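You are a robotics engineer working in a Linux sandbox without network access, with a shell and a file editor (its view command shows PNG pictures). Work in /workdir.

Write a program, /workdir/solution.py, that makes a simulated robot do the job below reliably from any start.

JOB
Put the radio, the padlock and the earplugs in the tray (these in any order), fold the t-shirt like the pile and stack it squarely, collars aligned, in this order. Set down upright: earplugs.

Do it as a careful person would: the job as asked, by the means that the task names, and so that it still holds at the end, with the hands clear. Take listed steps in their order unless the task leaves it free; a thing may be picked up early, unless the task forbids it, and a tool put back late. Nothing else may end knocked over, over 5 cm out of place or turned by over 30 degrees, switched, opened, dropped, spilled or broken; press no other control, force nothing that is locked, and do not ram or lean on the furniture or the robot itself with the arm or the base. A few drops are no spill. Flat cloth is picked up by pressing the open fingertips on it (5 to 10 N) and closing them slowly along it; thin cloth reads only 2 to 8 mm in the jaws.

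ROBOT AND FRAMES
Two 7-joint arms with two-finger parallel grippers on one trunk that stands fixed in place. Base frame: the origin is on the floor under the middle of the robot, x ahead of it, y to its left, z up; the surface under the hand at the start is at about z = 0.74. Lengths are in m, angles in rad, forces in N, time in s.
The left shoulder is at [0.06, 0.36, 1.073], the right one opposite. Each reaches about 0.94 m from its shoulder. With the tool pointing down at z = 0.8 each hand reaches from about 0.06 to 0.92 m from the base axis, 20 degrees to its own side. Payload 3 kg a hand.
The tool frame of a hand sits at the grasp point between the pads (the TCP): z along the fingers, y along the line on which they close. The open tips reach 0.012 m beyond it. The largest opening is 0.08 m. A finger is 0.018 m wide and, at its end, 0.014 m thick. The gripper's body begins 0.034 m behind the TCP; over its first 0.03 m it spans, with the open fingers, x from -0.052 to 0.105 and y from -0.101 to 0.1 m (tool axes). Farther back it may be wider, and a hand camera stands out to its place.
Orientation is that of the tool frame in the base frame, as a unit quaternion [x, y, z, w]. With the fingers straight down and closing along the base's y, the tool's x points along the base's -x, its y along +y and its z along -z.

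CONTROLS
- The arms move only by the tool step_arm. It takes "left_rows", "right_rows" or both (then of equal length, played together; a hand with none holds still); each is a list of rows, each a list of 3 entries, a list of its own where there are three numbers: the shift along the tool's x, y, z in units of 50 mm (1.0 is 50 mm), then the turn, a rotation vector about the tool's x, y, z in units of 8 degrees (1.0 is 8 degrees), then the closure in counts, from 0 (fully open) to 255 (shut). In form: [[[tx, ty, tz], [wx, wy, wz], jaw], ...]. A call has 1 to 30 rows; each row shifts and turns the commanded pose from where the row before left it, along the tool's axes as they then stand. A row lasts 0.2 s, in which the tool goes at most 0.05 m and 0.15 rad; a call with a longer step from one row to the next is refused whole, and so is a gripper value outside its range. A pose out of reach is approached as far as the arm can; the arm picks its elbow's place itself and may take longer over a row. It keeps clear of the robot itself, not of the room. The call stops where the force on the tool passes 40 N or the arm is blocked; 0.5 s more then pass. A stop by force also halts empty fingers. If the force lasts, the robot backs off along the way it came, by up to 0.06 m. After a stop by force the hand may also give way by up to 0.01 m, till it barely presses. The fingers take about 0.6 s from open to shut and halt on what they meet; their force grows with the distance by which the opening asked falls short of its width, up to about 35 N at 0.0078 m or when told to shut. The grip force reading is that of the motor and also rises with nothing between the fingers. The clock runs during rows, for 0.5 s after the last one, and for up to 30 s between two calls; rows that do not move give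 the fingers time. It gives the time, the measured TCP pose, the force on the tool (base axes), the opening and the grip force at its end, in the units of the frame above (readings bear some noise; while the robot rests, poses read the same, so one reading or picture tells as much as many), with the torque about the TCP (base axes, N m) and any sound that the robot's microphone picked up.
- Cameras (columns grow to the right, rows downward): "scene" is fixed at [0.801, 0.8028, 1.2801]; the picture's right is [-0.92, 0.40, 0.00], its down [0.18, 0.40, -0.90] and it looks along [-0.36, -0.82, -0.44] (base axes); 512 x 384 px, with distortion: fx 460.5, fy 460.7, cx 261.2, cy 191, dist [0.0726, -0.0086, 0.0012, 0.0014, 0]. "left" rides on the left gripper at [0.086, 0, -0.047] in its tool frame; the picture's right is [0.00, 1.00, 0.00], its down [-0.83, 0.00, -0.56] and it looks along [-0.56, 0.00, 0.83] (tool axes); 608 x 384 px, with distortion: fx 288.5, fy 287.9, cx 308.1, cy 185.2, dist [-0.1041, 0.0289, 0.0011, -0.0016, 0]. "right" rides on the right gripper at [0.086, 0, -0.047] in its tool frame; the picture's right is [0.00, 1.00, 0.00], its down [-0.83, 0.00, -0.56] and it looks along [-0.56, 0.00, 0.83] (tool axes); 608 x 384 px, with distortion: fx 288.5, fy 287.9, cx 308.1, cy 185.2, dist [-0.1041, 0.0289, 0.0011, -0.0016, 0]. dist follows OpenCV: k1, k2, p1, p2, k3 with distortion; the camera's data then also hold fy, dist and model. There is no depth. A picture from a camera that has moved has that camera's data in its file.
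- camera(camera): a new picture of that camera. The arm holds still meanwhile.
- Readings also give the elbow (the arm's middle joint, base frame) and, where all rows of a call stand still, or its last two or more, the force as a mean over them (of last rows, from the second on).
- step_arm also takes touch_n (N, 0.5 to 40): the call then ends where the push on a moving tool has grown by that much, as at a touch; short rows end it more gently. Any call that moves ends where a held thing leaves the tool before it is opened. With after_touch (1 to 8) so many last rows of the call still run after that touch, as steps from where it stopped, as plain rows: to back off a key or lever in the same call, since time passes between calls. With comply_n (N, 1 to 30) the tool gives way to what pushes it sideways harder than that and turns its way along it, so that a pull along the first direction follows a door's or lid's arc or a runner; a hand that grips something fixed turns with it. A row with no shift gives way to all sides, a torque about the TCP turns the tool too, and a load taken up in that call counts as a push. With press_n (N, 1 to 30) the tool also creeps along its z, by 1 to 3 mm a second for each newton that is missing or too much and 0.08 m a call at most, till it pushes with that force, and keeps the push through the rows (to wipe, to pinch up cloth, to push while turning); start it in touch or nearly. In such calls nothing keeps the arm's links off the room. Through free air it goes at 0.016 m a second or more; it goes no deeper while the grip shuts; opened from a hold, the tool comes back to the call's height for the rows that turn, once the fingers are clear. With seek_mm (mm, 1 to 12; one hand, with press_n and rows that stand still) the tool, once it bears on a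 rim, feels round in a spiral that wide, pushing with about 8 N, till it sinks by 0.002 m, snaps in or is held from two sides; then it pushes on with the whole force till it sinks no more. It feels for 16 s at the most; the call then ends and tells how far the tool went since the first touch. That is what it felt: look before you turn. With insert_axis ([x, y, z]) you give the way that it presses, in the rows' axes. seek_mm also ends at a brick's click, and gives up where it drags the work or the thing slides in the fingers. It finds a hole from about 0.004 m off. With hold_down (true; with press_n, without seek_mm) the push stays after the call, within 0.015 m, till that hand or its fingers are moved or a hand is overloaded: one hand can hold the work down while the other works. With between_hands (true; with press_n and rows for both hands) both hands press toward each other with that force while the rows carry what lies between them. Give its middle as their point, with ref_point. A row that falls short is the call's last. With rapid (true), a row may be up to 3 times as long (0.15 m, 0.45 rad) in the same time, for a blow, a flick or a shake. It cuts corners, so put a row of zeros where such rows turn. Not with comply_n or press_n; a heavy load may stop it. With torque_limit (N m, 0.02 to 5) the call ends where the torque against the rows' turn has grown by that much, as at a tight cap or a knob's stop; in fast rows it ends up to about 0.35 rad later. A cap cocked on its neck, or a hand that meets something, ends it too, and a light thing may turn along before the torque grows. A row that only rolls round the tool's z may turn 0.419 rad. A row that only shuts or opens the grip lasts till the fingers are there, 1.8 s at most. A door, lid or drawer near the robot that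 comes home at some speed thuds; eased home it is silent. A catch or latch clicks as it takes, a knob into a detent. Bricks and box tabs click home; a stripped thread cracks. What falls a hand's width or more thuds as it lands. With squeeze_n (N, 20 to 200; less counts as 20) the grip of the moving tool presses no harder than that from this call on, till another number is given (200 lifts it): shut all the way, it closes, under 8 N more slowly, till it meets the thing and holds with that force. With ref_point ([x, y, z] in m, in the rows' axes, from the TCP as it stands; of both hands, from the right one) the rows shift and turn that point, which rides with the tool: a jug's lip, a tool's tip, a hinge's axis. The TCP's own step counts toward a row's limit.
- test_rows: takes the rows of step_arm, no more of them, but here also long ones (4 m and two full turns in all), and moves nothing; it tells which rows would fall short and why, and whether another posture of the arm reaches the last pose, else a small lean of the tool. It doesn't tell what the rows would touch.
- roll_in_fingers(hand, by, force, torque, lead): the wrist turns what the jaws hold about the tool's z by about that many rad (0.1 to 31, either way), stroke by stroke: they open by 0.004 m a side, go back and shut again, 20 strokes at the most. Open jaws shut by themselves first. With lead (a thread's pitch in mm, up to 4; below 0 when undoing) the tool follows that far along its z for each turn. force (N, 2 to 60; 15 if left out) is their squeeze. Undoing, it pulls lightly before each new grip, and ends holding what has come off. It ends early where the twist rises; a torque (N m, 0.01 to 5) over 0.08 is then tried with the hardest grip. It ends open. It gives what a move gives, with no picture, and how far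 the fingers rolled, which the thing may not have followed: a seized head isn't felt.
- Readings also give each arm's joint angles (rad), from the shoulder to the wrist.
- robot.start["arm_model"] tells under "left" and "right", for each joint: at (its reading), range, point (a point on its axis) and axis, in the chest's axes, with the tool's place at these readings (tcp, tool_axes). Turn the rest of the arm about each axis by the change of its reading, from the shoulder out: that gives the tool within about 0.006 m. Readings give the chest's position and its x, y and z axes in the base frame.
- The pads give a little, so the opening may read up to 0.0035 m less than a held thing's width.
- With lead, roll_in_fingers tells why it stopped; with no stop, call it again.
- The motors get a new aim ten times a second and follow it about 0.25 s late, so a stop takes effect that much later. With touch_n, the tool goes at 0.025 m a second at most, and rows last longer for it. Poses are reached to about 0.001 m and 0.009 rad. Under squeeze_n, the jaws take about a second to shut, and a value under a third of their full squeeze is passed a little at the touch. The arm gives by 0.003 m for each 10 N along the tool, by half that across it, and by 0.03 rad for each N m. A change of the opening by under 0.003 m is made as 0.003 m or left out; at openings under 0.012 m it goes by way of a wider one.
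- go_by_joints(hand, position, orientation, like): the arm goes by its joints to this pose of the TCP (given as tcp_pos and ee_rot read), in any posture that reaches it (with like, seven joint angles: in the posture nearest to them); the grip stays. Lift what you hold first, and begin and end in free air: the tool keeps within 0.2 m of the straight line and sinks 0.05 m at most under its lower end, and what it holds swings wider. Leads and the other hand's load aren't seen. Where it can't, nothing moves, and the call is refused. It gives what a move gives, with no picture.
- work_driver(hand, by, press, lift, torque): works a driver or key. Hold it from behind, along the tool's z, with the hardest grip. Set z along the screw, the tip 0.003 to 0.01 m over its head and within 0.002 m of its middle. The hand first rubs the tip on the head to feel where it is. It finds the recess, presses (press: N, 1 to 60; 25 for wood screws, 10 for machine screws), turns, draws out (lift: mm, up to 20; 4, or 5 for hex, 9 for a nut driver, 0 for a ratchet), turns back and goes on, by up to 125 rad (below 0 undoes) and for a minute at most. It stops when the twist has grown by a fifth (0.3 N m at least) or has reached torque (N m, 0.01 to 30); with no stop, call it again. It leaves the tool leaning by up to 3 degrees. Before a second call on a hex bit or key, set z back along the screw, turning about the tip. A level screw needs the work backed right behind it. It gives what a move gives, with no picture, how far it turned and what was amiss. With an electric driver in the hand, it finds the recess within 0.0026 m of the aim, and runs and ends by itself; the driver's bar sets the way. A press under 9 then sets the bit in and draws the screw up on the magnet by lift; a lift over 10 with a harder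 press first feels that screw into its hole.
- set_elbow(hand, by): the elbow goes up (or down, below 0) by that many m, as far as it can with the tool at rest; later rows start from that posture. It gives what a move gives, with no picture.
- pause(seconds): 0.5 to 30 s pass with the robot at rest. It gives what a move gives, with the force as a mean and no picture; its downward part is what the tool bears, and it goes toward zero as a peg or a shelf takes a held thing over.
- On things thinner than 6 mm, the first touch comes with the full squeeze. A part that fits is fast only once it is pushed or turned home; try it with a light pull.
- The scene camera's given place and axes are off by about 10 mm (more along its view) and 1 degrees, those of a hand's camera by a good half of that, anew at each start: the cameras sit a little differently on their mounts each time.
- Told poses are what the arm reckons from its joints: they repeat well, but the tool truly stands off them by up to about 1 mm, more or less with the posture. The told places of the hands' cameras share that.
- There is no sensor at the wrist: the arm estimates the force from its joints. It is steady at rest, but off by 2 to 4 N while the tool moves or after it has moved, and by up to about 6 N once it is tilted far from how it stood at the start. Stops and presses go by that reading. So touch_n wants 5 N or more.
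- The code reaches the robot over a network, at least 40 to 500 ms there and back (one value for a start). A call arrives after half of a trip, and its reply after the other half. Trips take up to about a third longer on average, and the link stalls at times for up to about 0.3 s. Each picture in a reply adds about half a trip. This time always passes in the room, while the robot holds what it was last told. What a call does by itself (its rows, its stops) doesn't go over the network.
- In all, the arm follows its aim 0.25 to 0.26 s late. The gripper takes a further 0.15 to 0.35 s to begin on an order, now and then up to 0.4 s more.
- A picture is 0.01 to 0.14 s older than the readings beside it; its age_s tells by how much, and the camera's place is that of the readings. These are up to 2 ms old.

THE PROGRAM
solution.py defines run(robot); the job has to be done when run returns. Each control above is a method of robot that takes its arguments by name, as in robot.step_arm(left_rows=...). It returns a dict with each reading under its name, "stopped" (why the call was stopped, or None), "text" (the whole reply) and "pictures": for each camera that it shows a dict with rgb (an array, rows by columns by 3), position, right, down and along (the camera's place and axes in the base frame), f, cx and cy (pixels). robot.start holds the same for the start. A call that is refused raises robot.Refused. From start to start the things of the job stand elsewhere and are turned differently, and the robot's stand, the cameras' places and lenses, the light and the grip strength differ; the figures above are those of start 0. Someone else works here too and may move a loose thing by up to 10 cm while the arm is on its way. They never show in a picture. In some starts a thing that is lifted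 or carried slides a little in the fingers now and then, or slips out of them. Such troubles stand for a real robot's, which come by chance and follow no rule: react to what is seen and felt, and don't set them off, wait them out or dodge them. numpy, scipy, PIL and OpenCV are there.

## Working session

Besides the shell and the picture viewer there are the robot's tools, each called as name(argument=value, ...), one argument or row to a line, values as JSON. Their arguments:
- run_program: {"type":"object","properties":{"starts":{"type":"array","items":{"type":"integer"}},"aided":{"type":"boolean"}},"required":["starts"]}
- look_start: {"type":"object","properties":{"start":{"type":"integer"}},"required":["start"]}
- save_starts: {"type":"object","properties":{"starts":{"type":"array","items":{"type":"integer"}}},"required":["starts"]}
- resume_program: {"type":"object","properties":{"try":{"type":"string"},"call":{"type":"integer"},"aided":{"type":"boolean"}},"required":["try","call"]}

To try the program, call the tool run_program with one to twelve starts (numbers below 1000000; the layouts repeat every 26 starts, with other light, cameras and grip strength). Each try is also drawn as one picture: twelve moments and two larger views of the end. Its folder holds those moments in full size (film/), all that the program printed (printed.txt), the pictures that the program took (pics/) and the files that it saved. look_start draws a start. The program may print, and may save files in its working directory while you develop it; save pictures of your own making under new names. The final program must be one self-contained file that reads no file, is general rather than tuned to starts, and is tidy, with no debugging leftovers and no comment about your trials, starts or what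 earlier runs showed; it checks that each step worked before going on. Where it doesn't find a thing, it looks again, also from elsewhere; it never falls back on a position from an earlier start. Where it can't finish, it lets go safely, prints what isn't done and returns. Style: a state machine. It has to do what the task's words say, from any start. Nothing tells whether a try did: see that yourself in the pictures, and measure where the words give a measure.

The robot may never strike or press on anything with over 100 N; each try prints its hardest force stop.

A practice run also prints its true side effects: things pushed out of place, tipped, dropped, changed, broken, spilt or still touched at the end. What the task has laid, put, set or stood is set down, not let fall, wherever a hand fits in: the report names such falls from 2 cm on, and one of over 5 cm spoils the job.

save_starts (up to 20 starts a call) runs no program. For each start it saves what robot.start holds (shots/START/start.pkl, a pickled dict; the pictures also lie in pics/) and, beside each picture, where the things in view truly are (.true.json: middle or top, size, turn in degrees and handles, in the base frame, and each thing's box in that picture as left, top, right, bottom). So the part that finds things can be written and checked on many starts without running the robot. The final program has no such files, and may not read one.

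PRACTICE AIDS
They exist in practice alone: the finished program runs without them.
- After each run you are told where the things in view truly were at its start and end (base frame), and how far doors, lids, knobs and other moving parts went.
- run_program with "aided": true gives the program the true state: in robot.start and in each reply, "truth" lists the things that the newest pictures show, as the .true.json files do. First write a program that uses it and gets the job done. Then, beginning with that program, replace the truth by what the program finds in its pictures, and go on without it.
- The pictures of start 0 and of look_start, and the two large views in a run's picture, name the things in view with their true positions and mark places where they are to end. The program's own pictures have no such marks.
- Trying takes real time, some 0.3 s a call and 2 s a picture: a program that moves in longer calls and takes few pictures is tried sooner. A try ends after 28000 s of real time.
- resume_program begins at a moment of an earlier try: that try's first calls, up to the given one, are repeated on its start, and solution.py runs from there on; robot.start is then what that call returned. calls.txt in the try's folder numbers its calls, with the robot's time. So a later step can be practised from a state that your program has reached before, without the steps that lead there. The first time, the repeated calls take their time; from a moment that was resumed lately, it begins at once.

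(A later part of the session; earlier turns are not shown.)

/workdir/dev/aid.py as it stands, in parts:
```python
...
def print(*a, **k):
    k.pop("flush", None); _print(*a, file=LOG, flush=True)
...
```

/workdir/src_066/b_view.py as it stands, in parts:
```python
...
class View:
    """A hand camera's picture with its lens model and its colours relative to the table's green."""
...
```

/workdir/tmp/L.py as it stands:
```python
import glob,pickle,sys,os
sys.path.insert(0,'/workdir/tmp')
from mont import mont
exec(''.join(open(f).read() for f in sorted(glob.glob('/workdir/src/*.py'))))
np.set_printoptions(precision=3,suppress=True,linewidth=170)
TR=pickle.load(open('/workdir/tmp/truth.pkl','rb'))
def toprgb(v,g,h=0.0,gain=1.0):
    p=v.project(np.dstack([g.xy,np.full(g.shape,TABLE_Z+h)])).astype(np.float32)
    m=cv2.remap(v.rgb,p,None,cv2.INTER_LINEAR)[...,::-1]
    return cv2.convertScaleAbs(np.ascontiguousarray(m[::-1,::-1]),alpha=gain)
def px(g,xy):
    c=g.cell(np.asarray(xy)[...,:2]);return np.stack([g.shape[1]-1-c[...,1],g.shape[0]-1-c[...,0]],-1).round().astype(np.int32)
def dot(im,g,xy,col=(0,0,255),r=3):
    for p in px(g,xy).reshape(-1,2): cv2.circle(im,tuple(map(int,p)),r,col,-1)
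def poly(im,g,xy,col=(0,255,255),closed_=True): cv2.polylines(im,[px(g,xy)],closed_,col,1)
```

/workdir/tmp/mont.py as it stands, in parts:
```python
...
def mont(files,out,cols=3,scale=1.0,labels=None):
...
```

run_program(
  starts=[388276,44545,536986,241943,14999,398202,414244,563092,348147,278871,393056,814724],
  aided=false,
)

```text
start 388276: the program ran to its end; ended at 433 s after 228 calls; force stops 0; side effects: none; picture: runs/066_start388276/film.png
truly, at the start (base frame, m): radio middle [0.598, -0.402, 0.755], turned 125.0 degrees; shirt tray top [0.79, -0.5, 0.744], turned -90.0 degrees; padlock middle [0.564, -0.186, 0.75], turned -123.0 degrees; earplugs middle [0.564, 0.015, 0.762], turned -81.0 degrees; blue t-shirt middle [0.707, -0.076, 0.77], its own corners (two of the hem, then the upper outer ends) [[0.628, -0.06, 0.742], [0.698, -0.105, 0.744], [0.701, -0.162, 0.741], [0.647, 0.01, 0.741]], the middle of its top edge [0.808, -0.094, 0.749], 18% lying open
truly, at the end (base frame, m): radio middle [0.817, -0.509, 0.759], turned 180.0 degrees; shirt tray top [0.79, -0.5, 0.744], turned -90.0 degrees; padlock middle [0.743, -0.534, 0.754], turned -91.0 degrees; earplugs middle [0.737, -0.483, 0.766], turned -126.0 degrees; blue t-shirt middle [0.836, 0.338, 0.794], its own corners (two of the hem, then the upper outer ends) [[0.927, 0.313, 0.802], [0.906, 0.271, 0.79], [0.875, 0.308, 0.788], [0.869, 0.403, 0.792]], the middle of its top edge [0.948, 0.301, 0.779], 28% lying open; folded blue t-shirt middle [0.83, 0.33, 0.771], turned -111.0 degrees; folded blue t-shirt middle [0.83, 0.328, 0.75], turned -112.0 degrees; licence key case middle [0.72, 0.557, 0.748], turned 3.0 degrees
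truly, parts that move: brown mailer right inner wall turns from 90 (shut) to 0 (open) degrees: -0 at the start, -0 to -0 on the way, -0 at the end; brown mailer right wall top turns from 90 (shut) to 0 (open) degrees: -0 at the start, -0 to -0 on the way, -0 at the end; brown mailer right lid wing turns from 90 (shut) to 0 (open) degrees: 0 at the start, 0 to 0 on the way, 0 at the end; brown mailer right back ear turns from 90 (shut) to 0 (open) degrees: 0 at the start, 0 to 0 on the way, 0 at the end; brown mailer right outer wall turns from 90 (shut) to 0 (open) degrees: -0 at the start, -0 to -0 on the way, -0 at the end; brown mailer right front ear turns from 90 (shut) to 0 (open) degrees: -0 at the start, -0 to -0 on the way, -0 at the end
Done.

start 44545: the program ran to its end; ended at 423 s after 242 calls; force stops 2, the hardest at 40 N; side effects: none; picture: runs/066_start44545/film.png
truly, at the start (base frame, m): radio middle [0.529, 0.037, 0.755], turned 14.0 degrees; shirt tray top [0.69, -0.35, 0.744], turned -90.0 degrees; padlock middle [0.51, -0.205, 0.75], turned -68.0 degrees; earplugs middle [0.557, 0.245, 0.762], turned 102.0 degrees; blue t-shirt middle [0.701, 0.033, 0.77], its own corners (two of the hem, then the upper outer ends) [[0.62, 0.04, 0.742], [0.694, 0.003, 0.744], [0.703, -0.053, 0.741], [0.631, 0.112, 0.741]], the middle of its top edge [0.802, 0.026, 0.749], 18% lying open; tray middle [0.69, -0.35, 0.76], turned -90.0 degrees; folded blue t-shirt middle [0.657, 0.434, 0.771], turned -75.0 degrees; folded blue t-shirt middle [0.667, 0.447, 0.75], turned -78.0 degrees
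truly, at the end (base frame, m): radio middle [0.724, -0.358, 0.759], turned 0.0 degrees; shirt tray top [0.69, -0.35, 0.744], turned -90.0 degrees; padlock middle [0.645, -0.384, 0.754], turned -90.0 degrees; earplugs middle [0.645, -0.335, 0.766], turned 147.0 degrees; blue t-shirt middle [0.669, 0.448, 0.793], its own corners (two of the hem, then the upper outer ends) [[0.767, 0.506, 0.796], [0.784, 0.395, 0.79], [0.691, 0.396, 0.789], [0.686, 0.498, 0.791]], the middle of its top edge [0.785, 0.477, 0.787], 29% lying open; folded blue t-shirt middle [0.678, 0.444, 0.771], turned -81.0 degrees; folded blue t-shirt middle [0.679, 0.448, 0.75], turned -82.0 degrees; tray middle [0.69, -0.35, 0.76], turned -90.0 degrees
truly, parts that move: brown mailer right inner wall turns from 90 (shut) to 0 (open) degrees: -0 at the start, -0 to -0 on the way, -0 at the end; brown mailer right wall top turns from 90 (shut) to 0 (open) degrees: -0 at the start, -0 to -0 on the way, -0 at the end; brown mailer right front ear turns from 90 (shut) to 0 (open) degrees: -0 at the start, -0 to -0 on the way, -0 at the end
pick_item: the fingers did not get the padlock
Done.

start 536986: the program ran to its end; ended at 417 s after 226 calls; force stops 0; side effects: none; picture: runs/066_start536986/film.png
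truly, at the start (base frame, m): radio middle [0.657, -0.236, 0.755], turned -119.0 degrees; shirt tray top [0.74, -0.45, 0.744], turned -90.0 degrees; padlock middle [0.571, -0.345, 0.75], turned 58.0 degrees; earplugs middle [0.588, 0.127, 0.762], turned 14.0 degrees; blue t-shirt middle [0.723, -0.021, 0.77], its own corners (two of the hem, then the upper outer ends) [[0.645, -0.004, 0.742], [0.714, -0.049, 0.744], [0.716, -0.107, 0.741], [0.664, 0.066, 0.741]], the middle of its top edge [0.823, -0.04, 0.749], 18% lying open; tray middle [0.74, -0.45, 0.76], turned -90.0 degrees
truly, at the end (base frame, m): radio middle [0.78, -0.461, 0.759], turned 0.0 degrees; shirt tray top [0.74, -0.45, 0.744], turned -90.0 degrees; padlock middle [0.692, -0.484, 0.754], turned 90.0 degrees; earplugs middle [0.695, -0.429, 0.766], turned -122.0 degrees; blue t-shirt middle [0.737, 0.418, 0.794], its own corners (two of the hem, then the upper outer ends) [[0.855, 0.456, 0.786], [0.828, 0.407, 0.793], [0.779, 0.384, 0.797], [0.724, 0.487, 0.792]], the middle of its top edge [0.857, 0.424, 0.783], 29% lying open; folded blue t-shirt middle [0.746, 0.409, 0.771], turned -90.0 degrees; folded blue t-shirt middle [0.748, 0.407, 0.75], turned -91.0 degrees; licence key case middle [0.67, 0.607, 0.748], turned 3.0 degrees
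pick_item: the fingers did not get the padlock
Done.

start 241943: the program ran to its end; ended at 400 s after 212 calls; force stops 0; side effects: none; picture: runs/066_start241943/film.png
truly, at the start (base frame, m): radio middle [0.455, -0.338, 0.755], turned -168.0 degrees; shirt tray top [0.69, -0.35, 0.744], turned -90.0 degrees; padlock middle [0.661, -0.112, 0.75], turned 171.0 degrees; earplugs middle [0.478, 0.182, 0.762], turned 115.0 degrees; blue t-shirt middle [0.653, 0.144, 0.77], its own corners (two of the hem, then the upper outer ends) [[0.572, 0.15, 0.742], [0.647, 0.114, 0.744], [0.657, 0.058, 0.741], [0.581, 0.221, 0.741]], the middle of its top edge [0.755, 0.139, 0.749], 18% lying open; folded blue t-shirt middle [0.585, 0.47, 0.771], turned -83.0 degrees; folded blue t-shirt middle [0.597, 0.48, 0.75], turned -85.0 degrees; tray middle [0.69, -0.35, 0.76], turned -90.0 degrees
truly, at the end (base frame, m): radio middle [0.724, -0.359, 0.759], turned -180.0 degrees; shirt tray top [0.69, -0.35, 0.744], turned -90.0 degrees; padlock middle [0.643, -0.382, 0.754], turned -89.0 degrees; earplugs middle [0.644, -0.333, 0.766], turned 25.0 degrees; blue t-shirt middle [0.59, 0.483, 0.793], its own corners (two of the hem, then the upper outer ends) [[0.693, 0.54, 0.794], [0.71, 0.41, 0.789], [0.616, 0.44, 0.794], [0.582, 0.563, 0.794]], the middle of its top edge [0.706, 0.509, 0.784], 29% lying open; folded blue t-shirt middle [0.598, 0.477, 0.771], turned -83.0 degrees; folded blue t-shirt middle [0.603, 0.48, 0.75], turned -84.0 degrees; tray middle [0.69, -0.35, 0.76], turned -90.0 degrees; licence key case middle [0.62, 0.707, 0.748], turned 3.0 degrees
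truly, parts that move: brown mailer right inner wall turns from 90 (shut) to 0 (open) degrees: -0 at the start, -0 to -0 on the way, -0 at the end; brown mailer right wall top turns from 90 (shut) to 0 (open) degrees: -0 at the start, -0 to -0 on the way, -0 at the end
Done.

start 14999: the program ran to its end; ended at 389 s after 205 calls; force stops 0; side effects: none; picture: runs/066_start14999/film.png
truly, at the start (base frame, m): radio middle [0.529, -0.473, 0.755], turned 171.0 degrees; shirt tray top [0.69, -0.5, 0.744], turned -90.0 degrees; padlock middle [0.513, -0.255, 0.75], turned -119.0 degrees; earplugs middle [0.503, -0.081, 0.762], turned -6.0 degrees; blue t-shirt middle [0.723, -0.01, 0.77], its own corners (two of the hem, then the upper outer ends) [[0.647, 0.014, 0.742], [0.711, -0.038, 0.744], [0.707, -0.095, 0.741], [0.672, 0.082, 0.741]], the middle of its top edge [0.821, -0.039, 0.749], 18% lying open; tray middle [0.69, -0.5, 0.76], turned -90.0 degrees
truly, at the end (base frame, m): radio middle [0.727, -0.512, 0.759], turned 180.0 degrees; shirt tray top [0.692, -0.5, 0.744], turned -90.0 degrees; padlock middle [0.641, -0.534, 0.754], turned -90.0 degrees; earplugs middle [0.643, -0.479, 0.766], turned 38.0 degrees; blue t-shirt middle [0.576, 0.346, 0.793], its own corners (two of the hem, then the upper outer ends) [[0.625, 0.451, 0.795], [0.673, 0.353, 0.791], [0.647, 0.33, 0.79], [0.549, 0.383, 0.796]], the middle of its top edge [0.677, 0.424, 0.782], 30% lying open; folded blue t-shirt middle [0.584, 0.351, 0.771], turned -50.0 degrees; folded blue t-shirt middle [0.587, 0.352, 0.75], turned -55.0 degrees; licence key case middle [0.62, 0.557, 0.748], turned 3.0 degrees; bus coupler middle [0.505, 0.557, 0.748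], turned -2.0 degrees; tray middle [0.692, -0.5, 0.76], turned -90.0 degrees
truly, parts that move: brown mailer right inner wall turns from 90 (shut) to 0 (open) degrees: -0 at the start, -0 to -0 on the way, -0 at the end; brown mailer right wall top turns from 90 (shut) to 0 (open) degrees: -0 at the start, -0 to -0 on the way, -0 at the end
Done.

start 398202: the program ran to its end; ended at 1001 s after 443 calls; force stops 1, the hardest at 40 N; side effects: none; picture: runs/066_start398202/film.png
truly, at the start (base frame, m): radio middle [0.348, -0.288, 0.755], turned 147.0 degrees; shirt tray top [0.54, -0.4, 0.744], turned -90.0 degrees; padlock middle [0.351, -0.09, 0.75], turned 116.0 degrees; earplugs middle [0.404, 0.324, 0.762], turned -136.0 degrees; blue t-shirt middle [0.484, 0.048, 0.77], its own corners (two of the hem, then the upper outer ends) [[0.407, 0.071, 0.742], [0.472, 0.019, 0.744], [0.47, -0.038, 0.741], [0.432, 0.139, 0.741]], the middle of its top edge [0.583, 0.02, 0.749], 18% lying open; tray middle [0.54, -0.4, 0.76], turned -90.0 degrees; folded blue t-shirt middle [0.601, 0.466, 0.771], turned -88.0 degrees
truly, at the end (base frame, m): radio middle [0.575, -0.409, 0.759], turned -180.0 degrees; shirt tray top [0.54, -0.4, 0.744], turned -90.0 degrees; padlock middle [0.492, -0.433, 0.754], turned 90.0 degrees; earplugs middle [0.495, -0.382, 0.766], turned 88.0 degrees; blue t-shirt middle [0.678, 0.015, 0.754], its own corners (two of the hem, then the upper outer ends) [[0.668, 0.228, 0.745], [0.498, 0.145, 0.749], [0.685, 0.06, 0.771], [0.598, -0.114, 0.742]], the middle of its top edge [0.706, -0.187, 0.742], 43% lying open
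truly, parts that move: brown mailer right inner wall turns from 90 (shut) to 0 (open) degrees: -0 at the start, -0 to -0 on the way, -0 at the end; brown mailer right wall top turns from 90 (shut) to 0 (open) degrees: -0 at the start, -0 to -0 on the way, -0 at the end; brown mailer right outer wall turns from 90 (shut) to 0 (open) degrees: -0 at the start, -0 to -0 on the way, -0 at the end
place_item: the radio did not arrive
fold_half: the arm did not get there (out of reach)
Folding again: the t-shirt is not folded like the pile
open_out: the cloth left the fingers
fold_half: the arm did not get there (out of reach)
Folding again: the t-shirt is not folded like the pile
open_out: the cloth left the fingers
open_out: the cloth left the fingers
Not done: the t-shirt not folded and stacked

start 414244: the program ran to its end; ended at 398 s after 217 calls; force stops 0; side effects: none; picture: runs/066_start414244/film.png
truly, at the start (base frame, m): radio middle [0.348, -0.288, 0.755], turned 147.0 degrees; shirt tray top [0.54, -0.4, 0.744], turned -90.0 degrees; padlock middle [0.351, -0.09, 0.75], turned 116.0 degrees; earplugs middle [0.404, 0.324, 0.762], turned -136.0 degrees; blue t-shirt middle [0.484, 0.048, 0.77], its own corners (two of the hem, then the upper outer ends) [[0.407, 0.071, 0.742], [0.472, 0.02, 0.744], [0.47, -0.037, 0.741], [0.432, 0.139, 0.741]], the middle of its top edge [0.583, 0.02, 0.749], 18% lying open; tray middle [0.54, -0.4, 0.76], turned -90.0 degrees; folded blue t-shirt middle [0.601, 0.466, 0.771], turned -88.0 degrees
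truly, at the end (base frame, m): radio middle [0.575, -0.406, 0.759], turned 180.0 degrees; shirt tray top [0.54, -0.4, 0.744], turned -90.0 degrees; padlock middle [0.493, -0.433, 0.754], turned 90.0 degrees; earplugs middle [0.495, -0.382, 0.766], turned 88.0 degrees; blue t-shirt middle [0.595, 0.488, 0.795], its own corners (two of the hem, then the upper outer ends) [[0.699, 0.526, 0.797], [0.683, 0.458, 0.794], [0.641, 0.436, 0.796], [0.608, 0.541, 0.801]], the middle of its top edge [0.712, 0.506, 0.79], 27% lying open; folded blue t-shirt middle [0.601, 0.477, 0.771], turned -84.0 degrees; tray middle [0.54, -0.4, 0.76], turned -90.0 degrees; folded blue t-shirt middle [0.607, 0.479, 0.75], turned -86.0 degrees; licence key case middle [0.47, 0.657, 0.748], turned 3.0 degrees
truly, parts that move: brown mailer right inner wall turns from 90 (shut) to 0 (open) degrees: -0 at the start, -0 to -0 on the way, -0 at the end
Done.

start 563092: the program ran to its end; ended at 442 s after 211 calls; force stops 1, the hardest at 40 N; side effects: none; picture: runs/066_start563092/film.png
truly, at the start (base frame, m): radio middle [0.607, -0.101, 0.755], turned -107.0 degrees; shirt tray top [0.69, -0.35, 0.744], turned -90.0 degrees; padlock middle [0.467, -0.02, 0.75], turned 37.0 degrees; earplugs middle [0.511, 0.24, 0.762], turned 106.0 degrees; blue t-shirt middle [0.609, 0.081, 0.77], its own corners (two of the hem, then the upper outer ends) [[0.534, 0.109, 0.742], [0.595, 0.054, 0.744], [0.59, -0.003, 0.741], [0.562, 0.175, 0.741]], the middle of its top edge [0.706, 0.048, 0.749], 18% lying open; tray middle [0.69, -0.35, 0.76], turned -90.0 degrees; folded blue t-shirt middle [0.618, 0.472, 0.771], turned -103.0 degrees; folded blue t-shirt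 middle [0.627, 0.469, 0.75], turned -105.0 degrees
truly, at the end (base frame, m): radio middle [0.711, -0.38, 0.759], turned -90.0 degrees; shirt tray top [0.69, -0.35, 0.744], turned -90.0 degrees; padlock middle [0.736, -0.307, 0.754], turned -180.0 degrees; earplugs middle [0.656, -0.297, 0.766], turned 106.0 degrees; blue t-shirt middle [0.615, 0.484, 0.794], its own corners (two of the hem, then the upper outer ends) [[0.736, 0.5, 0.788], [0.703, 0.41, 0.792], [0.638, 0.43, 0.786], [0.631, 0.492, 0.787]], the middle of its top edge [0.73, 0.467, 0.783], 29% lying open; folded blue t-shirt middle [0.621, 0.475, 0.771], turned -100.0 degrees; folded blue t-shirt middle [0.623, 0.464, 0.75], turned -101.0 degrees; tray middle [0.69, -0.35, 0.76], turned -90.0 degrees; licence key case middle [0.62, 0.707, 0.748], turned 3.0 degrees
truly, parts that move: brown mailer right inner wall turns from 90 (shut) to 0 (open) degrees: -0 at the start, -0 to -0 on the way, -0 at the end; brown mailer right wall top turns from 90 (shut) to 0 (open) degrees: -0 at the start, -0 to -0 on the way, -0 at the end; brown mailer right front ear turns from 90 (shut) to 0 (open) degrees: -0 at the start, -0 to -0 on the way, -0 at the end
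Done.

start 348147: the program ran to its end; ended at 432 s after 235 calls; force stops 3, the hardest at 40 N; side effects: none; picture: runs/066_start348147/film.png
truly, at the start (base frame, m): radio middle [0.529, 0.037, 0.755], turned 14.0 degrees; shirt tray top [0.69, -0.35, 0.744], turned -90.0 degrees; padlock middle [0.51, -0.205, 0.75], turned -68.0 degrees; earplugs middle [0.557, 0.245, 0.762], turned 102.0 degrees; blue t-shirt middle [0.701, 0.034, 0.77], its own corners (two of the hem, then the upper outer ends) [[0.62, 0.041, 0.742], [0.694, 0.004, 0.744], [0.703, -0.053, 0.741], [0.631, 0.112, 0.741]], the middle of its top edge [0.802, 0.026, 0.749], 18% lying open; tray middle [0.69, -0.35, 0.76], turned -90.0 degrees; folded blue t-shirt middle [0.656, 0.435, 0.771], turned -75.0 degrees; folded blue t-shirt middle [0.666, 0.448, 0.75], turned -78.0 degrees
truly, at the end (base frame, m): radio middle [0.723, -0.357, 0.759], turned 0.0 degrees; shirt tray top [0.69, -0.35, 0.744], turned -90.0 degrees; padlock middle [0.645, -0.383, 0.754], turned -90.0 degrees; earplugs middle [0.644, -0.295, 0.766], turned 147.0 degrees; blue t-shirt middle [0.663, 0.442, 0.793], its own corners (two of the hem, then the upper outer ends) [[0.782, 0.514, 0.796], [0.795, 0.387, 0.79], [0.695, 0.393, 0.797], [0.66, 0.441, 0.791]], the middle of its top edge [0.771, 0.476, 0.787], 29% lying open; folded blue t-shirt middle [0.674, 0.446, 0.771], turned -78.0 degrees; folded blue t-shirt middle [0.677, 0.448, 0.75], turned -80.0 degrees; tray middle [0.69, -0.35, 0.76], turned -90.0 degrees
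truly, parts that move: brown mailer right inner wall turns from 90 (shut) to 0 (open) degrees: -0 at the start, -0 to -0 on the way, -0 at the end; brown mailer right wall top turns from 90 (shut) to 0 (open) degrees: -0 at the start, -0 to -0 on the way, -0 at the end; brown mailer right front ear turns from 90 (shut) to 0 (open) degrees: -0 at the start, -0 to -0 on the way, -0 at the end
Done.

start 278871: the program ran to its end; ended at 91 s after 50 calls; force stops 0; side effects: none; picture: runs/066_start278871/film.png
truly, at the start (base frame, m): radio middle [0.691, 0.108, 0.755], turned -125.0 degrees; shirt tray top [0.877, 0.24, 0.744], turned -45.0 degrees; padlock middle [0.626, 0.294, 0.75], turned -163.0 degrees; earplugs middle [0.373, 0.595, 0.762], turned 36.0 degrees; blue t-shirt middle [0.607, 0.508, 0.77], its own corners (two of the hem, then the upper outer ends) [[0.549, 0.451, 0.742], [0.625, 0.483, 0.744], [0.674, 0.453, 0.741], [0.502, 0.505, 0.741]], the middle of its top edge [0.679, 0.58, 0.75], 17% lying open
truly, at the end (base frame, m): radio middle [0.831, 0.223, 0.759], turned -135.0 degrees; shirt tray top [0.877, 0.24, 0.744], turned -45.0 degrees; padlock middle [0.869, 0.288, 0.754], turned -46.0 degrees; earplugs middle [0.373, 0.595, 0.762], turned 36.0 degrees; blue t-shirt middle [0.607, 0.508, 0.77], its own corners (two of the hem, then the upper outer ends) [[0.549, 0.451, 0.742], [0.625, 0.483, 0.744], [0.674, 0.453, 0.741], [0.502, 0.505, 0.741]], the middle of its top edge [0.679, 0.58, 0.75], 17% lying open; tray middle [0.877, 0.24, 0.76], turned -45.0 degrees
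The hands cannot work together on this table.
Not done: the earplugs not in the tray, the t-shirt not folded and stacked

start 393056: the program ran to its end; ended at 489 s after 223 calls; force stops 0; side effects: none; picture: runs/066_start393056/film.png
truly, at the start (base frame, m): radio middle [0.491, -0.381, 0.755], turned 120.0 degrees; shirt tray top [0.69, -0.35, 0.744], turned -90.0 degrees; padlock middle [0.533, -0.142, 0.75], turned 52.0 degrees; earplugs middle [0.508, 0.223, 0.762], turned 171.0 degrees; blue t-shirt middle [0.686, 0.159, 0.77], its own corners (two of the hem, then the upper outer ends) [[0.608, 0.175, 0.742], [0.676, 0.129, 0.744], [0.678, 0.072, 0.741], [0.627, 0.245, 0.741]], the middle of its top edge [0.786, 0.139, 0.749], 18% lying open; tray middle [0.69, -0.35, 0.76], turned -90.0 degrees
truly, at the end (base frame, m): radio middle [0.707, -0.379, 0.759], turned 91.0 degrees; shirt tray top [0.69, -0.35, 0.744], turned -90.0 degrees; padlock middle [0.734, -0.305, 0.754], turned 180.0 degrees; earplugs middle [0.65, -0.292, 0.766], turned 81.0 degrees; blue t-shirt middle [0.726, 0.536, 0.795], its own corners (two of the hem, then the upper outer ends) [[0.838, 0.568, 0.795], [0.806, 0.469, 0.79], [0.757, 0.515, 0.79], [0.752, 0.553, 0.793]], the middle of its top edge [0.846, 0.525, 0.783], 30% lying open; folded blue t-shirt middle [0.731, 0.527, 0.771], turned -97.0 degrees; folded blue t-shirt middle [0.733, 0.518, 0.75], turned -98.0 degrees; tray middle [0.69, -0.35, 0.76], turned -90.0 degrees; licence key case middle [0.62, 0.707, 0.748], turned 3.0 degrees
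truly, parts that move: brown mailer right inner wall turns from 90 (shut) to 0 (open) degrees: -0 at the start, -0 to -0 on the way, -0 at the end; brown mailer right wall top turns from 90 (shut) to 0 (open) degrees: -0 at the start, -0 to -0 on the way, -0 at the end; brown mailer right front ear turns from 90 (shut) to 0 (open) degrees: -0 at the start, -0 to -0 on the way, -0 at the end
Done.

start 814724: the program ran to its end; ended at 401 s after 213 calls; force stops 1, the hardest at 40 N; side effects: none; picture: runs/066_start814724/film.png
truly, at the start (base frame, m): radio middle [0.491, -0.382, 0.755], turned 120.0 degrees; shirt tray top [0.69, -0.35, 0.744], turned -90.0 degrees; padlock middle [0.533, -0.142, 0.75], turned 52.0 degrees; earplugs middle [0.508, 0.223, 0.762], turned 171.0 degrees; blue t-shirt middle [0.686, 0.158, 0.77], its own corners (two of the hem, then the upper outer ends) [[0.608, 0.175, 0.742], [0.676, 0.129, 0.744], [0.678, 0.072, 0.741], [0.627, 0.245, 0.741]], the middle of its top edge [0.787, 0.138, 0.749], 18% lying open; tray middle [0.69, -0.35, 0.76], turned -90.0 degrees
truly, at the end (base frame, m): radio middle [0.707, -0.38, 0.759], turned 91.0 degrees; shirt tray top [0.69, -0.35, 0.744], turned -90.0 degrees; padlock middle [0.735, -0.307, 0.754], turned -179.0 degrees; earplugs middle [0.655, -0.294, 0.766], turned 81.0 degrees; blue t-shirt middle [0.729, 0.529, 0.795], its own corners (two of the hem, then the upper outer ends) [[0.844, 0.57, 0.79], [0.801, 0.469, 0.795], [0.751, 0.464, 0.799], [0.756, 0.554, 0.788]], the middle of its top edge [0.843, 0.514, 0.783], 29% lying open; folded blue t-shirt middle [0.736, 0.514, 0.771], turned -96.0 degrees; folded blue t-shirt middle [0.739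, 0.505, 0.75], turned -97.0 degrees; tray middle [0.69, -0.35, 0.76], turned -90.0 degrees; licence key case middle [0.62, 0.707, 0.748], turned 3.0 degrees
truly, parts that move: brown mailer right inner wall turns from 90 (shut) to 0 (open) degrees: -0 at the start, -0 to -0 on the way, -0 at the end; brown mailer right wall top turns from 90 (shut) to 0 (open) degrees: -0 at the start, -0 to -0 on the way, -0 at the end; brown mailer right front ear turns from 90 (shut) to 0 (open) degrees: -0 at the start, -0 to -0 on the way, -0 at the end
Done.
```

```bash
cd /workdir; export PYTHONPATH=$PYTHONPATH:tmp; ls runs/066_start398202 runs/066_start398202/pics | head -30; cat runs/066_start398202/pics/002*.json | head -c 900; echo; cat > tmp/U.py <<'E'
from S import *
import json
def pics(run):
    out=[]
    for f in sorted(glob.glob(f'/workdir/runs/{run}/pics/*.png')):
        n,h=os.path.basename(f)[:-4].split('_')
        if h!='scene': out.append((int(n),h,f))
    return out
def pview(p):
    d=json.load(open(p[2][:-4]+'.json')); d['rgb']=cv2.imread(p[2])[...,::-1].copy()
    return View(d,p[1],0.08)
E
python3 - <<'E'
from U import *
ims=[];labs=[]
for d in sorted(glob.glob('runs/066_*')):
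    r=d[5:]; P=pics(r); print(r,len(P))
    ims.append(cv2.convertScaleAbs(cv2.imread(P[-1][2]),alpha=1.3)); labs.append(r[9:])
mont(ims,'tmp/a.png',3,1.0,labs)
E
awk '{printf "%s:%s%s ", $1,$2,substr($4,1,1)}' runs/066_start398202/calls.txt
```

```text
runs/066_start398202:
calls.txt
film
film.png
pics
printed.txt
solution.py

runs/066_start398202/pics:
000_left.json
000_left.png
000_right.json
000_right.png
000_scene.json
000_scene.png
002_left.json
002_left.png
005_right.json
005_right.png
007_left.json
007_left.png
010_left.json
010_left.png
012_left.json
012_left.png
015_right.json
015_right.png
017_right.json
017_right.png
021_right.json
{"position": [0.3494, 0.1597, 1.3876], "right": [-0.0033, 1.0, 0.0017], "down": [0.9394, 0.0025, 0.3429], "along": [0.3429, 0.0028, -0.9394], "f": 288.5, "cx": 308.1, "cy": 185.2, "fy": 287.9, "dist": [-0.1041, 0.0289, 0.0011, -0.0016, 0], "model": "radial", "age_s": 0.05}
066_start14999 46
066_start241943 47
066_start278871 18
066_start348147 51
066_start388276 50
066_start393056 48
066_start398202 97
066_start414244 48
066_start44545 53
066_start536986 50
066_start563092 47
066_start814724 46
1:2.1g 2:2.5c 3:5.3g 4:5.8c 5:9.3g 6:9.7c 7:14.1g 8:14.5c 9:17.8g 10:18.2c 11:21.2g 12:21.6c 13:25.5g 14:25.9c 15:35.7g 16:37.0s 17:37.4c 18:39.2s 19:41.6s 20:43.7s 21:45.0s 22:45.8s 23:47.5s 24:48.0c 25:49.6s 26:50.8s 27:52.6s 28:53.0c 29:54.9s 30:57.3s 31:59.5s 32:60.8s 33:63.4s 34:63.8c 35:67.3s 36:69.2s 37:70.9s 38:71.3c 39:73.0s 40:76.6g 41:78.1s 42:78.5c 43:80.6s 44:82.5s 45:84.5s 46:86.1s 47:89.4s 48:89.8c 49:95.2s 50:97.2s 51:98.9s 52:99.3c 53:102.8g 54:104.2s 55:104.7c 56:106.5s 57:108.9s 58:111.0s 59:112.5s 60:115.6s 61:121.0s 62:122.9s 63:124.8s 64:125.2c 65:126.9s 66:129.6g 67:131.2s 68:133.4g 69:135.2s 70:135.7c 71:137.5s 72:140.0s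 73:142.2s 74:143.6s 75:148.1s 76:148.5c 77:151.9s 78:153.9s 79:155.4s 80:155.9c 81:157.4s 82:158.8s 83:162.6g 84:165.0g 85:165.4c 86:166.1c 87:168.8g 88:171.5g 89:172.0c 90:174.8s 91:176.1s 92:184.2s 93:188.2s 94:190.3s 95:190.7c 96:193.3s 97:194.6s 98:198.5s 99:201.9s 100:205.4s 101:206.9s 102:208.6s 103:211.5s 104:211.9c 105:212.6c 106:215.4s 107:217.5s 108:220.7s 109:223.4s 110:225.9s 111:230.7s 112:232.2s 113:234.5s 114:237.3s 115:237.8c 116:238.4c 117:241.3s 118:242.7s 119:245.8s 120:249.1s 121:250.7s 122:252.2s 123:254.3s 124:254.8c 125:255.4c 126:258.3s 127:259.7s 128:262.8s 129:266.9s 130:268.4s 131:270.1s 132:273.0s 133:273.4c 134:274.1c 135:277.4s 136:278.7s 137:281.8s 138:285.3s 139:286.8s 140:288.5s 141:291.2s 142:291.6c 143:292.3c 144:294.9s 145:296.2s 146:299.4s 147:302.5s 148:304.0s 149:305.6s 150:307.5s 151:307.9c 152:308.6c 153:311.3g 154:314.4s 155:315.7s 156:317.6s 157:320.7s 158:323.0s 159:324.9s 160:325.3c 161:326.0c 162:329.6s 163:330.9s 164:334.1s 165:340.6s 166:342.2s 167:344.4s 168:347.3s 169:348.8s 170:350.9s 171:351.3c 172:352.0c 173:354.5g 174:357.3g 175:357.8c 176:361.8g 177:362.2c 178:364.7s 179:365.1c 180:365.8c 181:369.5g 182:372.2s 183:373.5s 184:377.8s 185:379.0s 186:383.0s 187:386.8s 188:389.9s 189:390.3c 190:393.6s 191:394.9s 192:403.6s 193:406.7s 194:408.6s 195:411.0g 196:414.4s 197:418.9s 198:421.4s 199:421.8c 200:424.2s 201:425.5s 202:429.1s 203:431.8s 204:435.4s 205:436.9s 206:438.4s 207:440.7s 208:441.2c 209:441.8c 210:444.7s 211:446.2s 212:454.9s 213:458.1s 214:461.6s 215:463.2s 216:464.7s 217:467.6s 218:468.0c 219:468.7c 220:472.2s 221:473.6s 222:477.9s 223:481.8s 224:486.1s 225:487.7s 226:489.2s 227:491.4s 228:491.8c 229:492.5c 230:495.4s 231:496.7s 232:507.4s 233:510.3s 234:513.9s 235:515.4s 236:517.0s 237:519.1s 238:519.5c 239:520.2c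 240:523.8s 241:525.2s 242:531.2s 243:534.3s 244:537.9s 245:539.4s 246:540.9s 247:543.8s 248:544.2c 249:544.9c 250:549.6s 251:551.7s 252:555.8s 253:560.5s 254:564.8s 255:566.3s 256:568.6s 257:571.5s 258:571.9c 259:572.6c 260:576.1s 261:577.5s 262:580.6s 263:583.5s 264:586.7s 265:592.2s 266:593.7s 267:595.3s 268:598.1s 269:598.6c 270:599.2c 271:602.7s 272:604.1s 273:607.2s 274:610.5s 275:612.1s 276:613.6s 277:616.5s 278:616.9c 279:617.5c 280:620.4s 281:621.7s 282:624.9s 283:628.4s 284:629.9s 285:631.5s 286:634.3s 287:634.8c 288:635.5c 289:638.1s 290:640.1s 291:643.3s 292:645.8s 293:647.3s 294:648.9s 295:651.5s 296:652.0c 297:652.6c 298:655.2s 299:656.5s 300:659.7s 301:663.0s 302:664.5s 303:666.0s 304:668.7s 305:669.2c 306:669.8c 307:672.6g 308:675.1s 309:676.4s 310:677.9s 311:681.1s 312:682.6s 313:685.3s 314:685.7c 315:686.4c 316:690.1s 317:691.5s 318:694.6s 319:701.5s 320:703.1s 321:705.5s 322:707.5s 323:709.1s 324:711.8s 325:712.2c 326:712.8c 327:715.3g 328:718.5g 329:719.0c 330:723.1g 331:723.5c 332:725.8s 333:726.2c 334:726.9c 335:730.6g 336:733.3s 337:734.6s 338:739.1s 339:740.2s 340:744.9s 341:748.7s 342:751.0s 343:751.4c 344:754.1s 345:755.4s 346:759.5s 347:762.4s 348:764.1s 349:766.4g 350:769.9s 351:773.6s 352:775.9s 353:776.4c 354:778.7s 355:780.2s 356:783.8s 357:786.7s 358:790.3s 359:791.8s 360:793.5s 361:795.9s 362:796.3c 363:796.9c 364:801.0s 365:802.5s 366:806.5s 367:810.4s 368:814.6s 369:816.9s 370:818.6s 371:821.5s 372:821.9c 373:822.6c 374:825.5s 375:827.6s 376:832.9s 377:836.6s 378:840.9s 379:843.2s 380:844.7s 381:847.1s 382:847.6c 383:848.2c 384:852.0s 385:853.3s 386:857.2s 387:861.1s 388:865.4s 389:867.7s 390:869.2s 391:872.1s 392:872.6c 393:873.2c 394:876.7s 395:878.8s 396:883.7s 397:887.6s 398:890.5s 399:893.2g 400:896.6s 401:901.1s 402:904.1s 403:904.6c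 404:906.8s 405:908.1s 406:911.9s 407:915.3s 408:919.6s 409:921.9s 410:923.4s 411:926.3s 412:926.7c 413:927.4c 414:931.7s 415:933.2s 416:937.3s 417:940.7s 418:944.2s 419:946.5s 420:948.0s 421:950.2s 422:950.6c 423:951.3c 424:954.3s 425:955.6s 426:960.4s 427:964.3s 428:968.6s 429:970.8s 430:972.4s 431:975.3s 432:975.7c 433:976.4c 434:980.9s 435:982.3s 436:986.5s 437:989.6s 438:993.1s 439:994.7s 440:996.4s 441:999.2s 442:999.7c 443:1000.3c 
```

View /workdir/tmp/a.png

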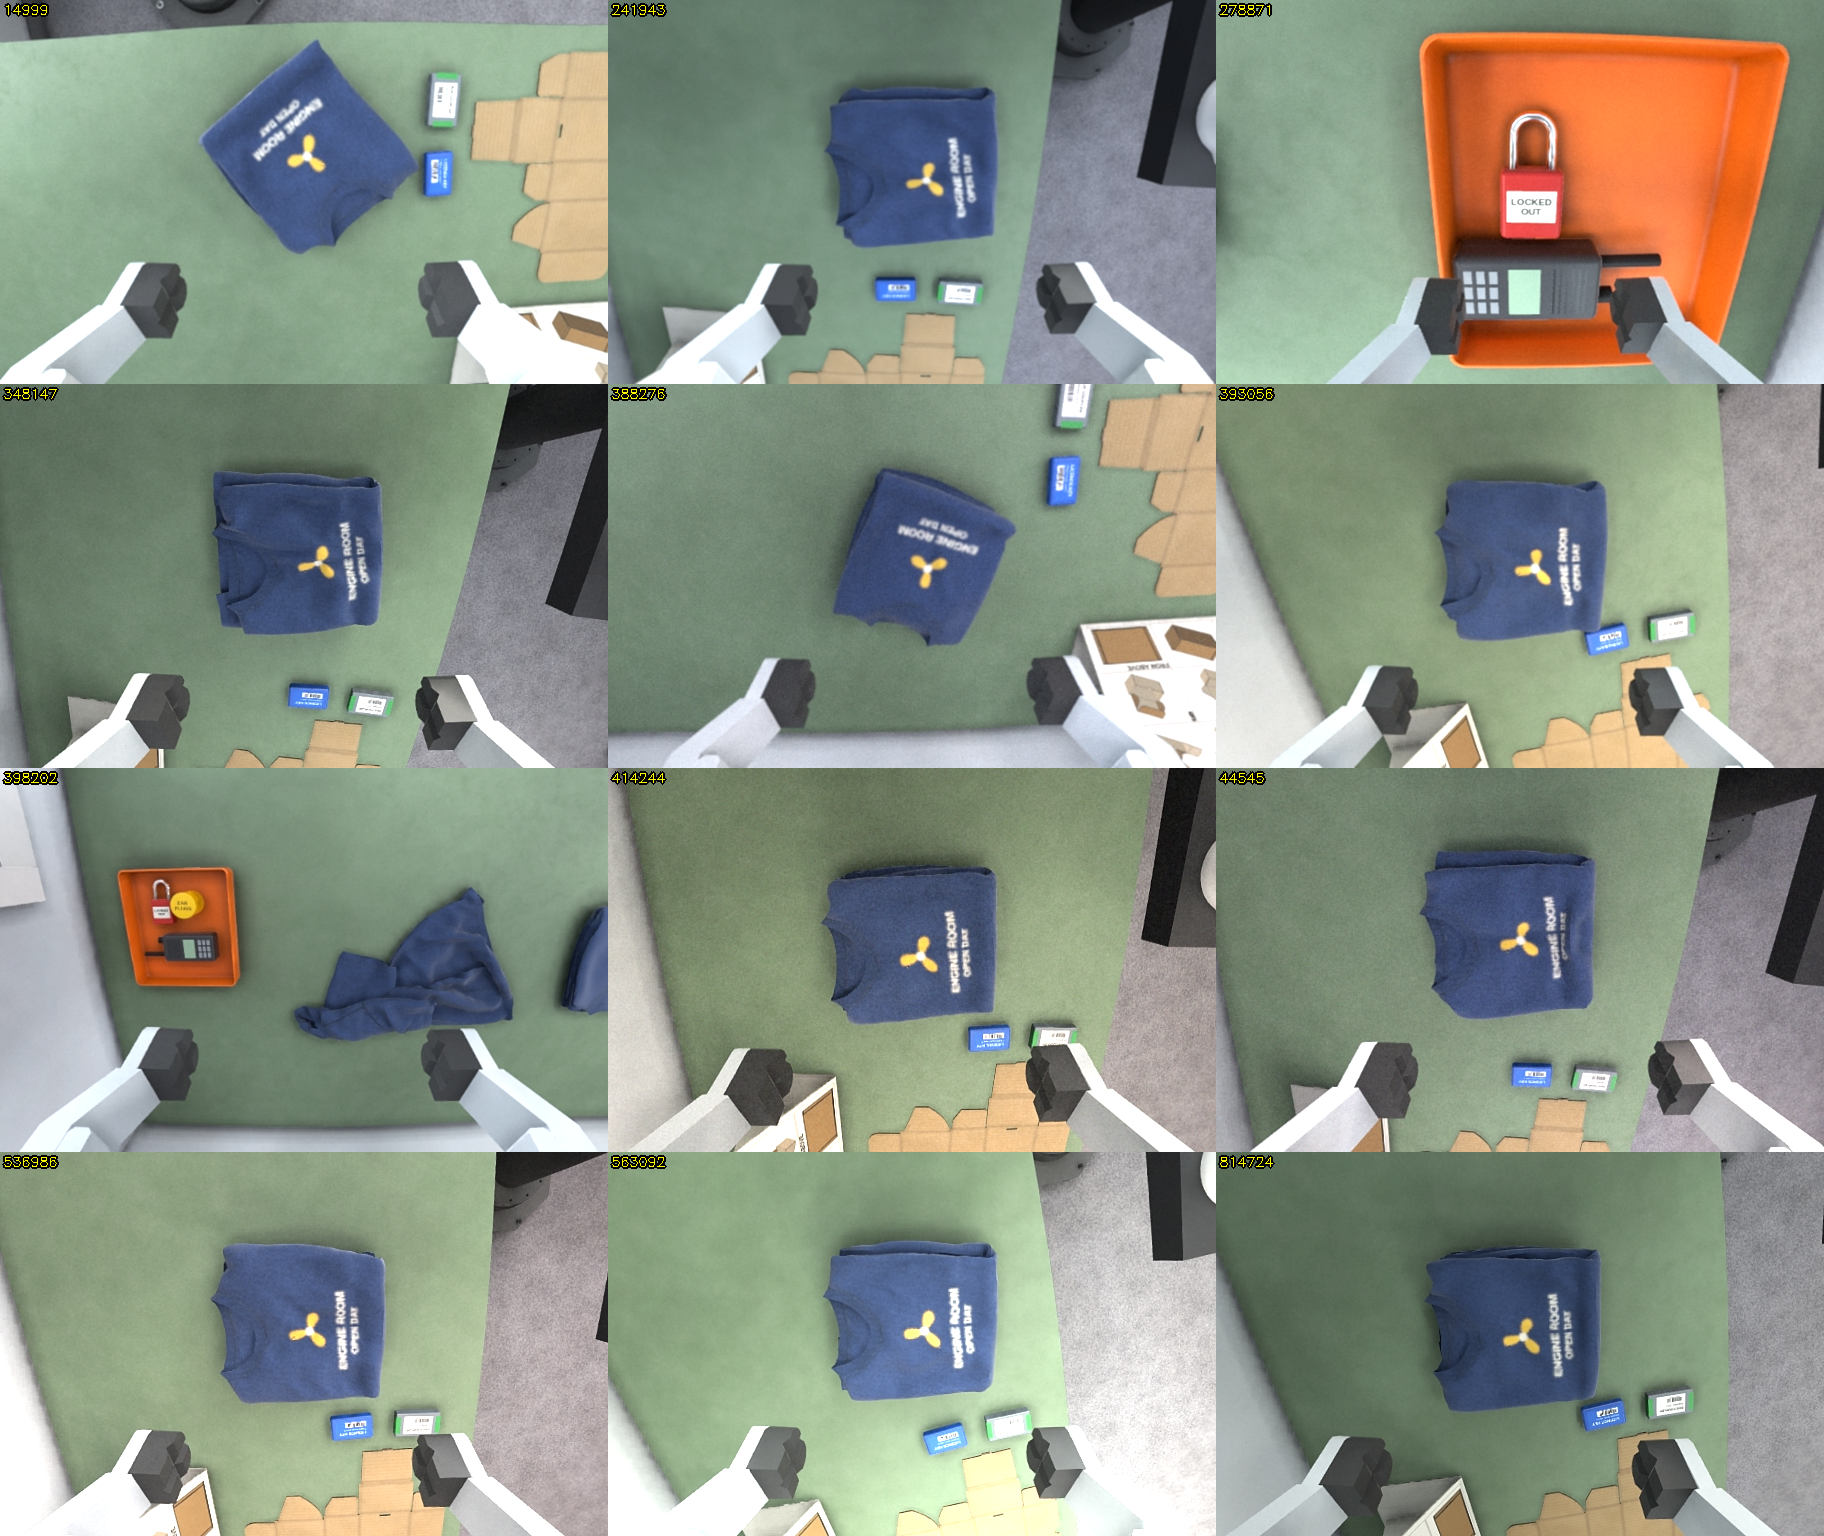

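```bash
cd /workdir; export PYTHONPATH=$PYTHONPATH:tmp; sed -n 38,62p src/j_job.py; python3 - <<'E'
from U import *
P=pics('066_start398202')
print([(n,h[0]) for n,h,f in P])
ims=[];labs=[]
for n,h,f in P[38:75]:
    if h=='left':
        d=json.load(open(f[:-4]+'.json'))
        ims.append(cv2.convertScaleAbs(cv2.imread(f),alpha=1.3)); labs.append(f"{n} {np.round(d['position'],2)}")
mont(ims,'tmp/a.png',4,0.8,labs)
E
```

```text
            return self.recover(state, trouble)

    def recover(self, state, trouble):
        print(f"{state}: {trouble}")
        if state in self.OPENING and any(self.cloth.holds(h) and self.body.pose(h)[2] > TABLE_Z + 0.1 for h in HANDS):
            return "hoist"
        if state in ("fold_half", "stack"):
            self.cloth.put_back()
        self.let_go()
        if state in ("survey", "check_stack", "return_pile"):
            return state
        if state == "unstack":
            self.halved, self.sheet = False, None
        if state == "read_shirt":
            self.troubles["t-shirt"] += 1
            return state if self.troubles["t-shirt"] < 5 else self.give_up()
        if state.endswith("_item") and self.way:
            self.troubles[self.way.kind.name] += 1
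            if self.troubles[self.way.kind.name] > 6:
                self.given_up.add(self.way.kind.name)
            return "choose_item" if state == "check_item" else "check_item"
        return "read_shirt"

    def give_up(self):
        """End the job, after pushing the pile back if that has been moved."""
[(0, 'l'), (0, 'r'), (2, 'l'), (5, 'r'), (7, 'l'), (10, 'l'), (12, 'l'), (15, 'r'), (17, 'r'), (21, 'r'), (30, 'r'), (35, 'r'), (42, 'r'), (47, 'r'), (53, 'r'), (60, 'r'), (66, 'r'), (70, 'l'), (82, 'l'), (89, 'r'), (97, 'r'), (101, 'r'), (107, 'l'), (108, 'r'), (112, 'r'), (120, 'l'), (131, 'l'), (132, 'r'), (144, 'l'), (145, 'r'), (154, 'l'), (155, 'r'), (164, 'l'), (165, 'r'), (174, 'l'), (175, 'r'), (184, 'l'), (185, 'r'), (194, 'l'), (195, 'r'), (206, 'l'), (207, 'r'), (211, 'l'), (213, 'l'), (215, 'l'), (216, 'r'), (226, 'l'), (238, 'l'), (248, 'l'), (249, 'r'), (259, 'l'), (260, 'r'), (270, 'l'), (271, 'r'), (281, 'l'), (282, 'r'), (292, 'l'), (293, 'r'), (303, 'l'), (304, 'r'), (314, 'l'), (315, 'r'), (324, 'l'), (325, 'r'), (333, 'l'), (335, 'r'), (343, 'l'), (344, 'r'), (353, 'l'), (354, 'r'), (362, 'l'), (363, 'r'), (374, 'l'), (375, 'r'), (378, 'l'), (380, 'l'), (382, 'l'), (383, 'r'), (393, 'l'), (403, 'l'), (413, 'l'), (414, 'r'), (423, 'l'), (424, 'r'), (434, 'l'), (435, 'r'), (444, 'l'), (445, 'r'), (456, 'l'), (466, 'l'), (467, 'r'), (476, 'l'), (477, 'r'), (487, 'l'), (488, 'r'), (497, 'l'), (498, 'r')]
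```

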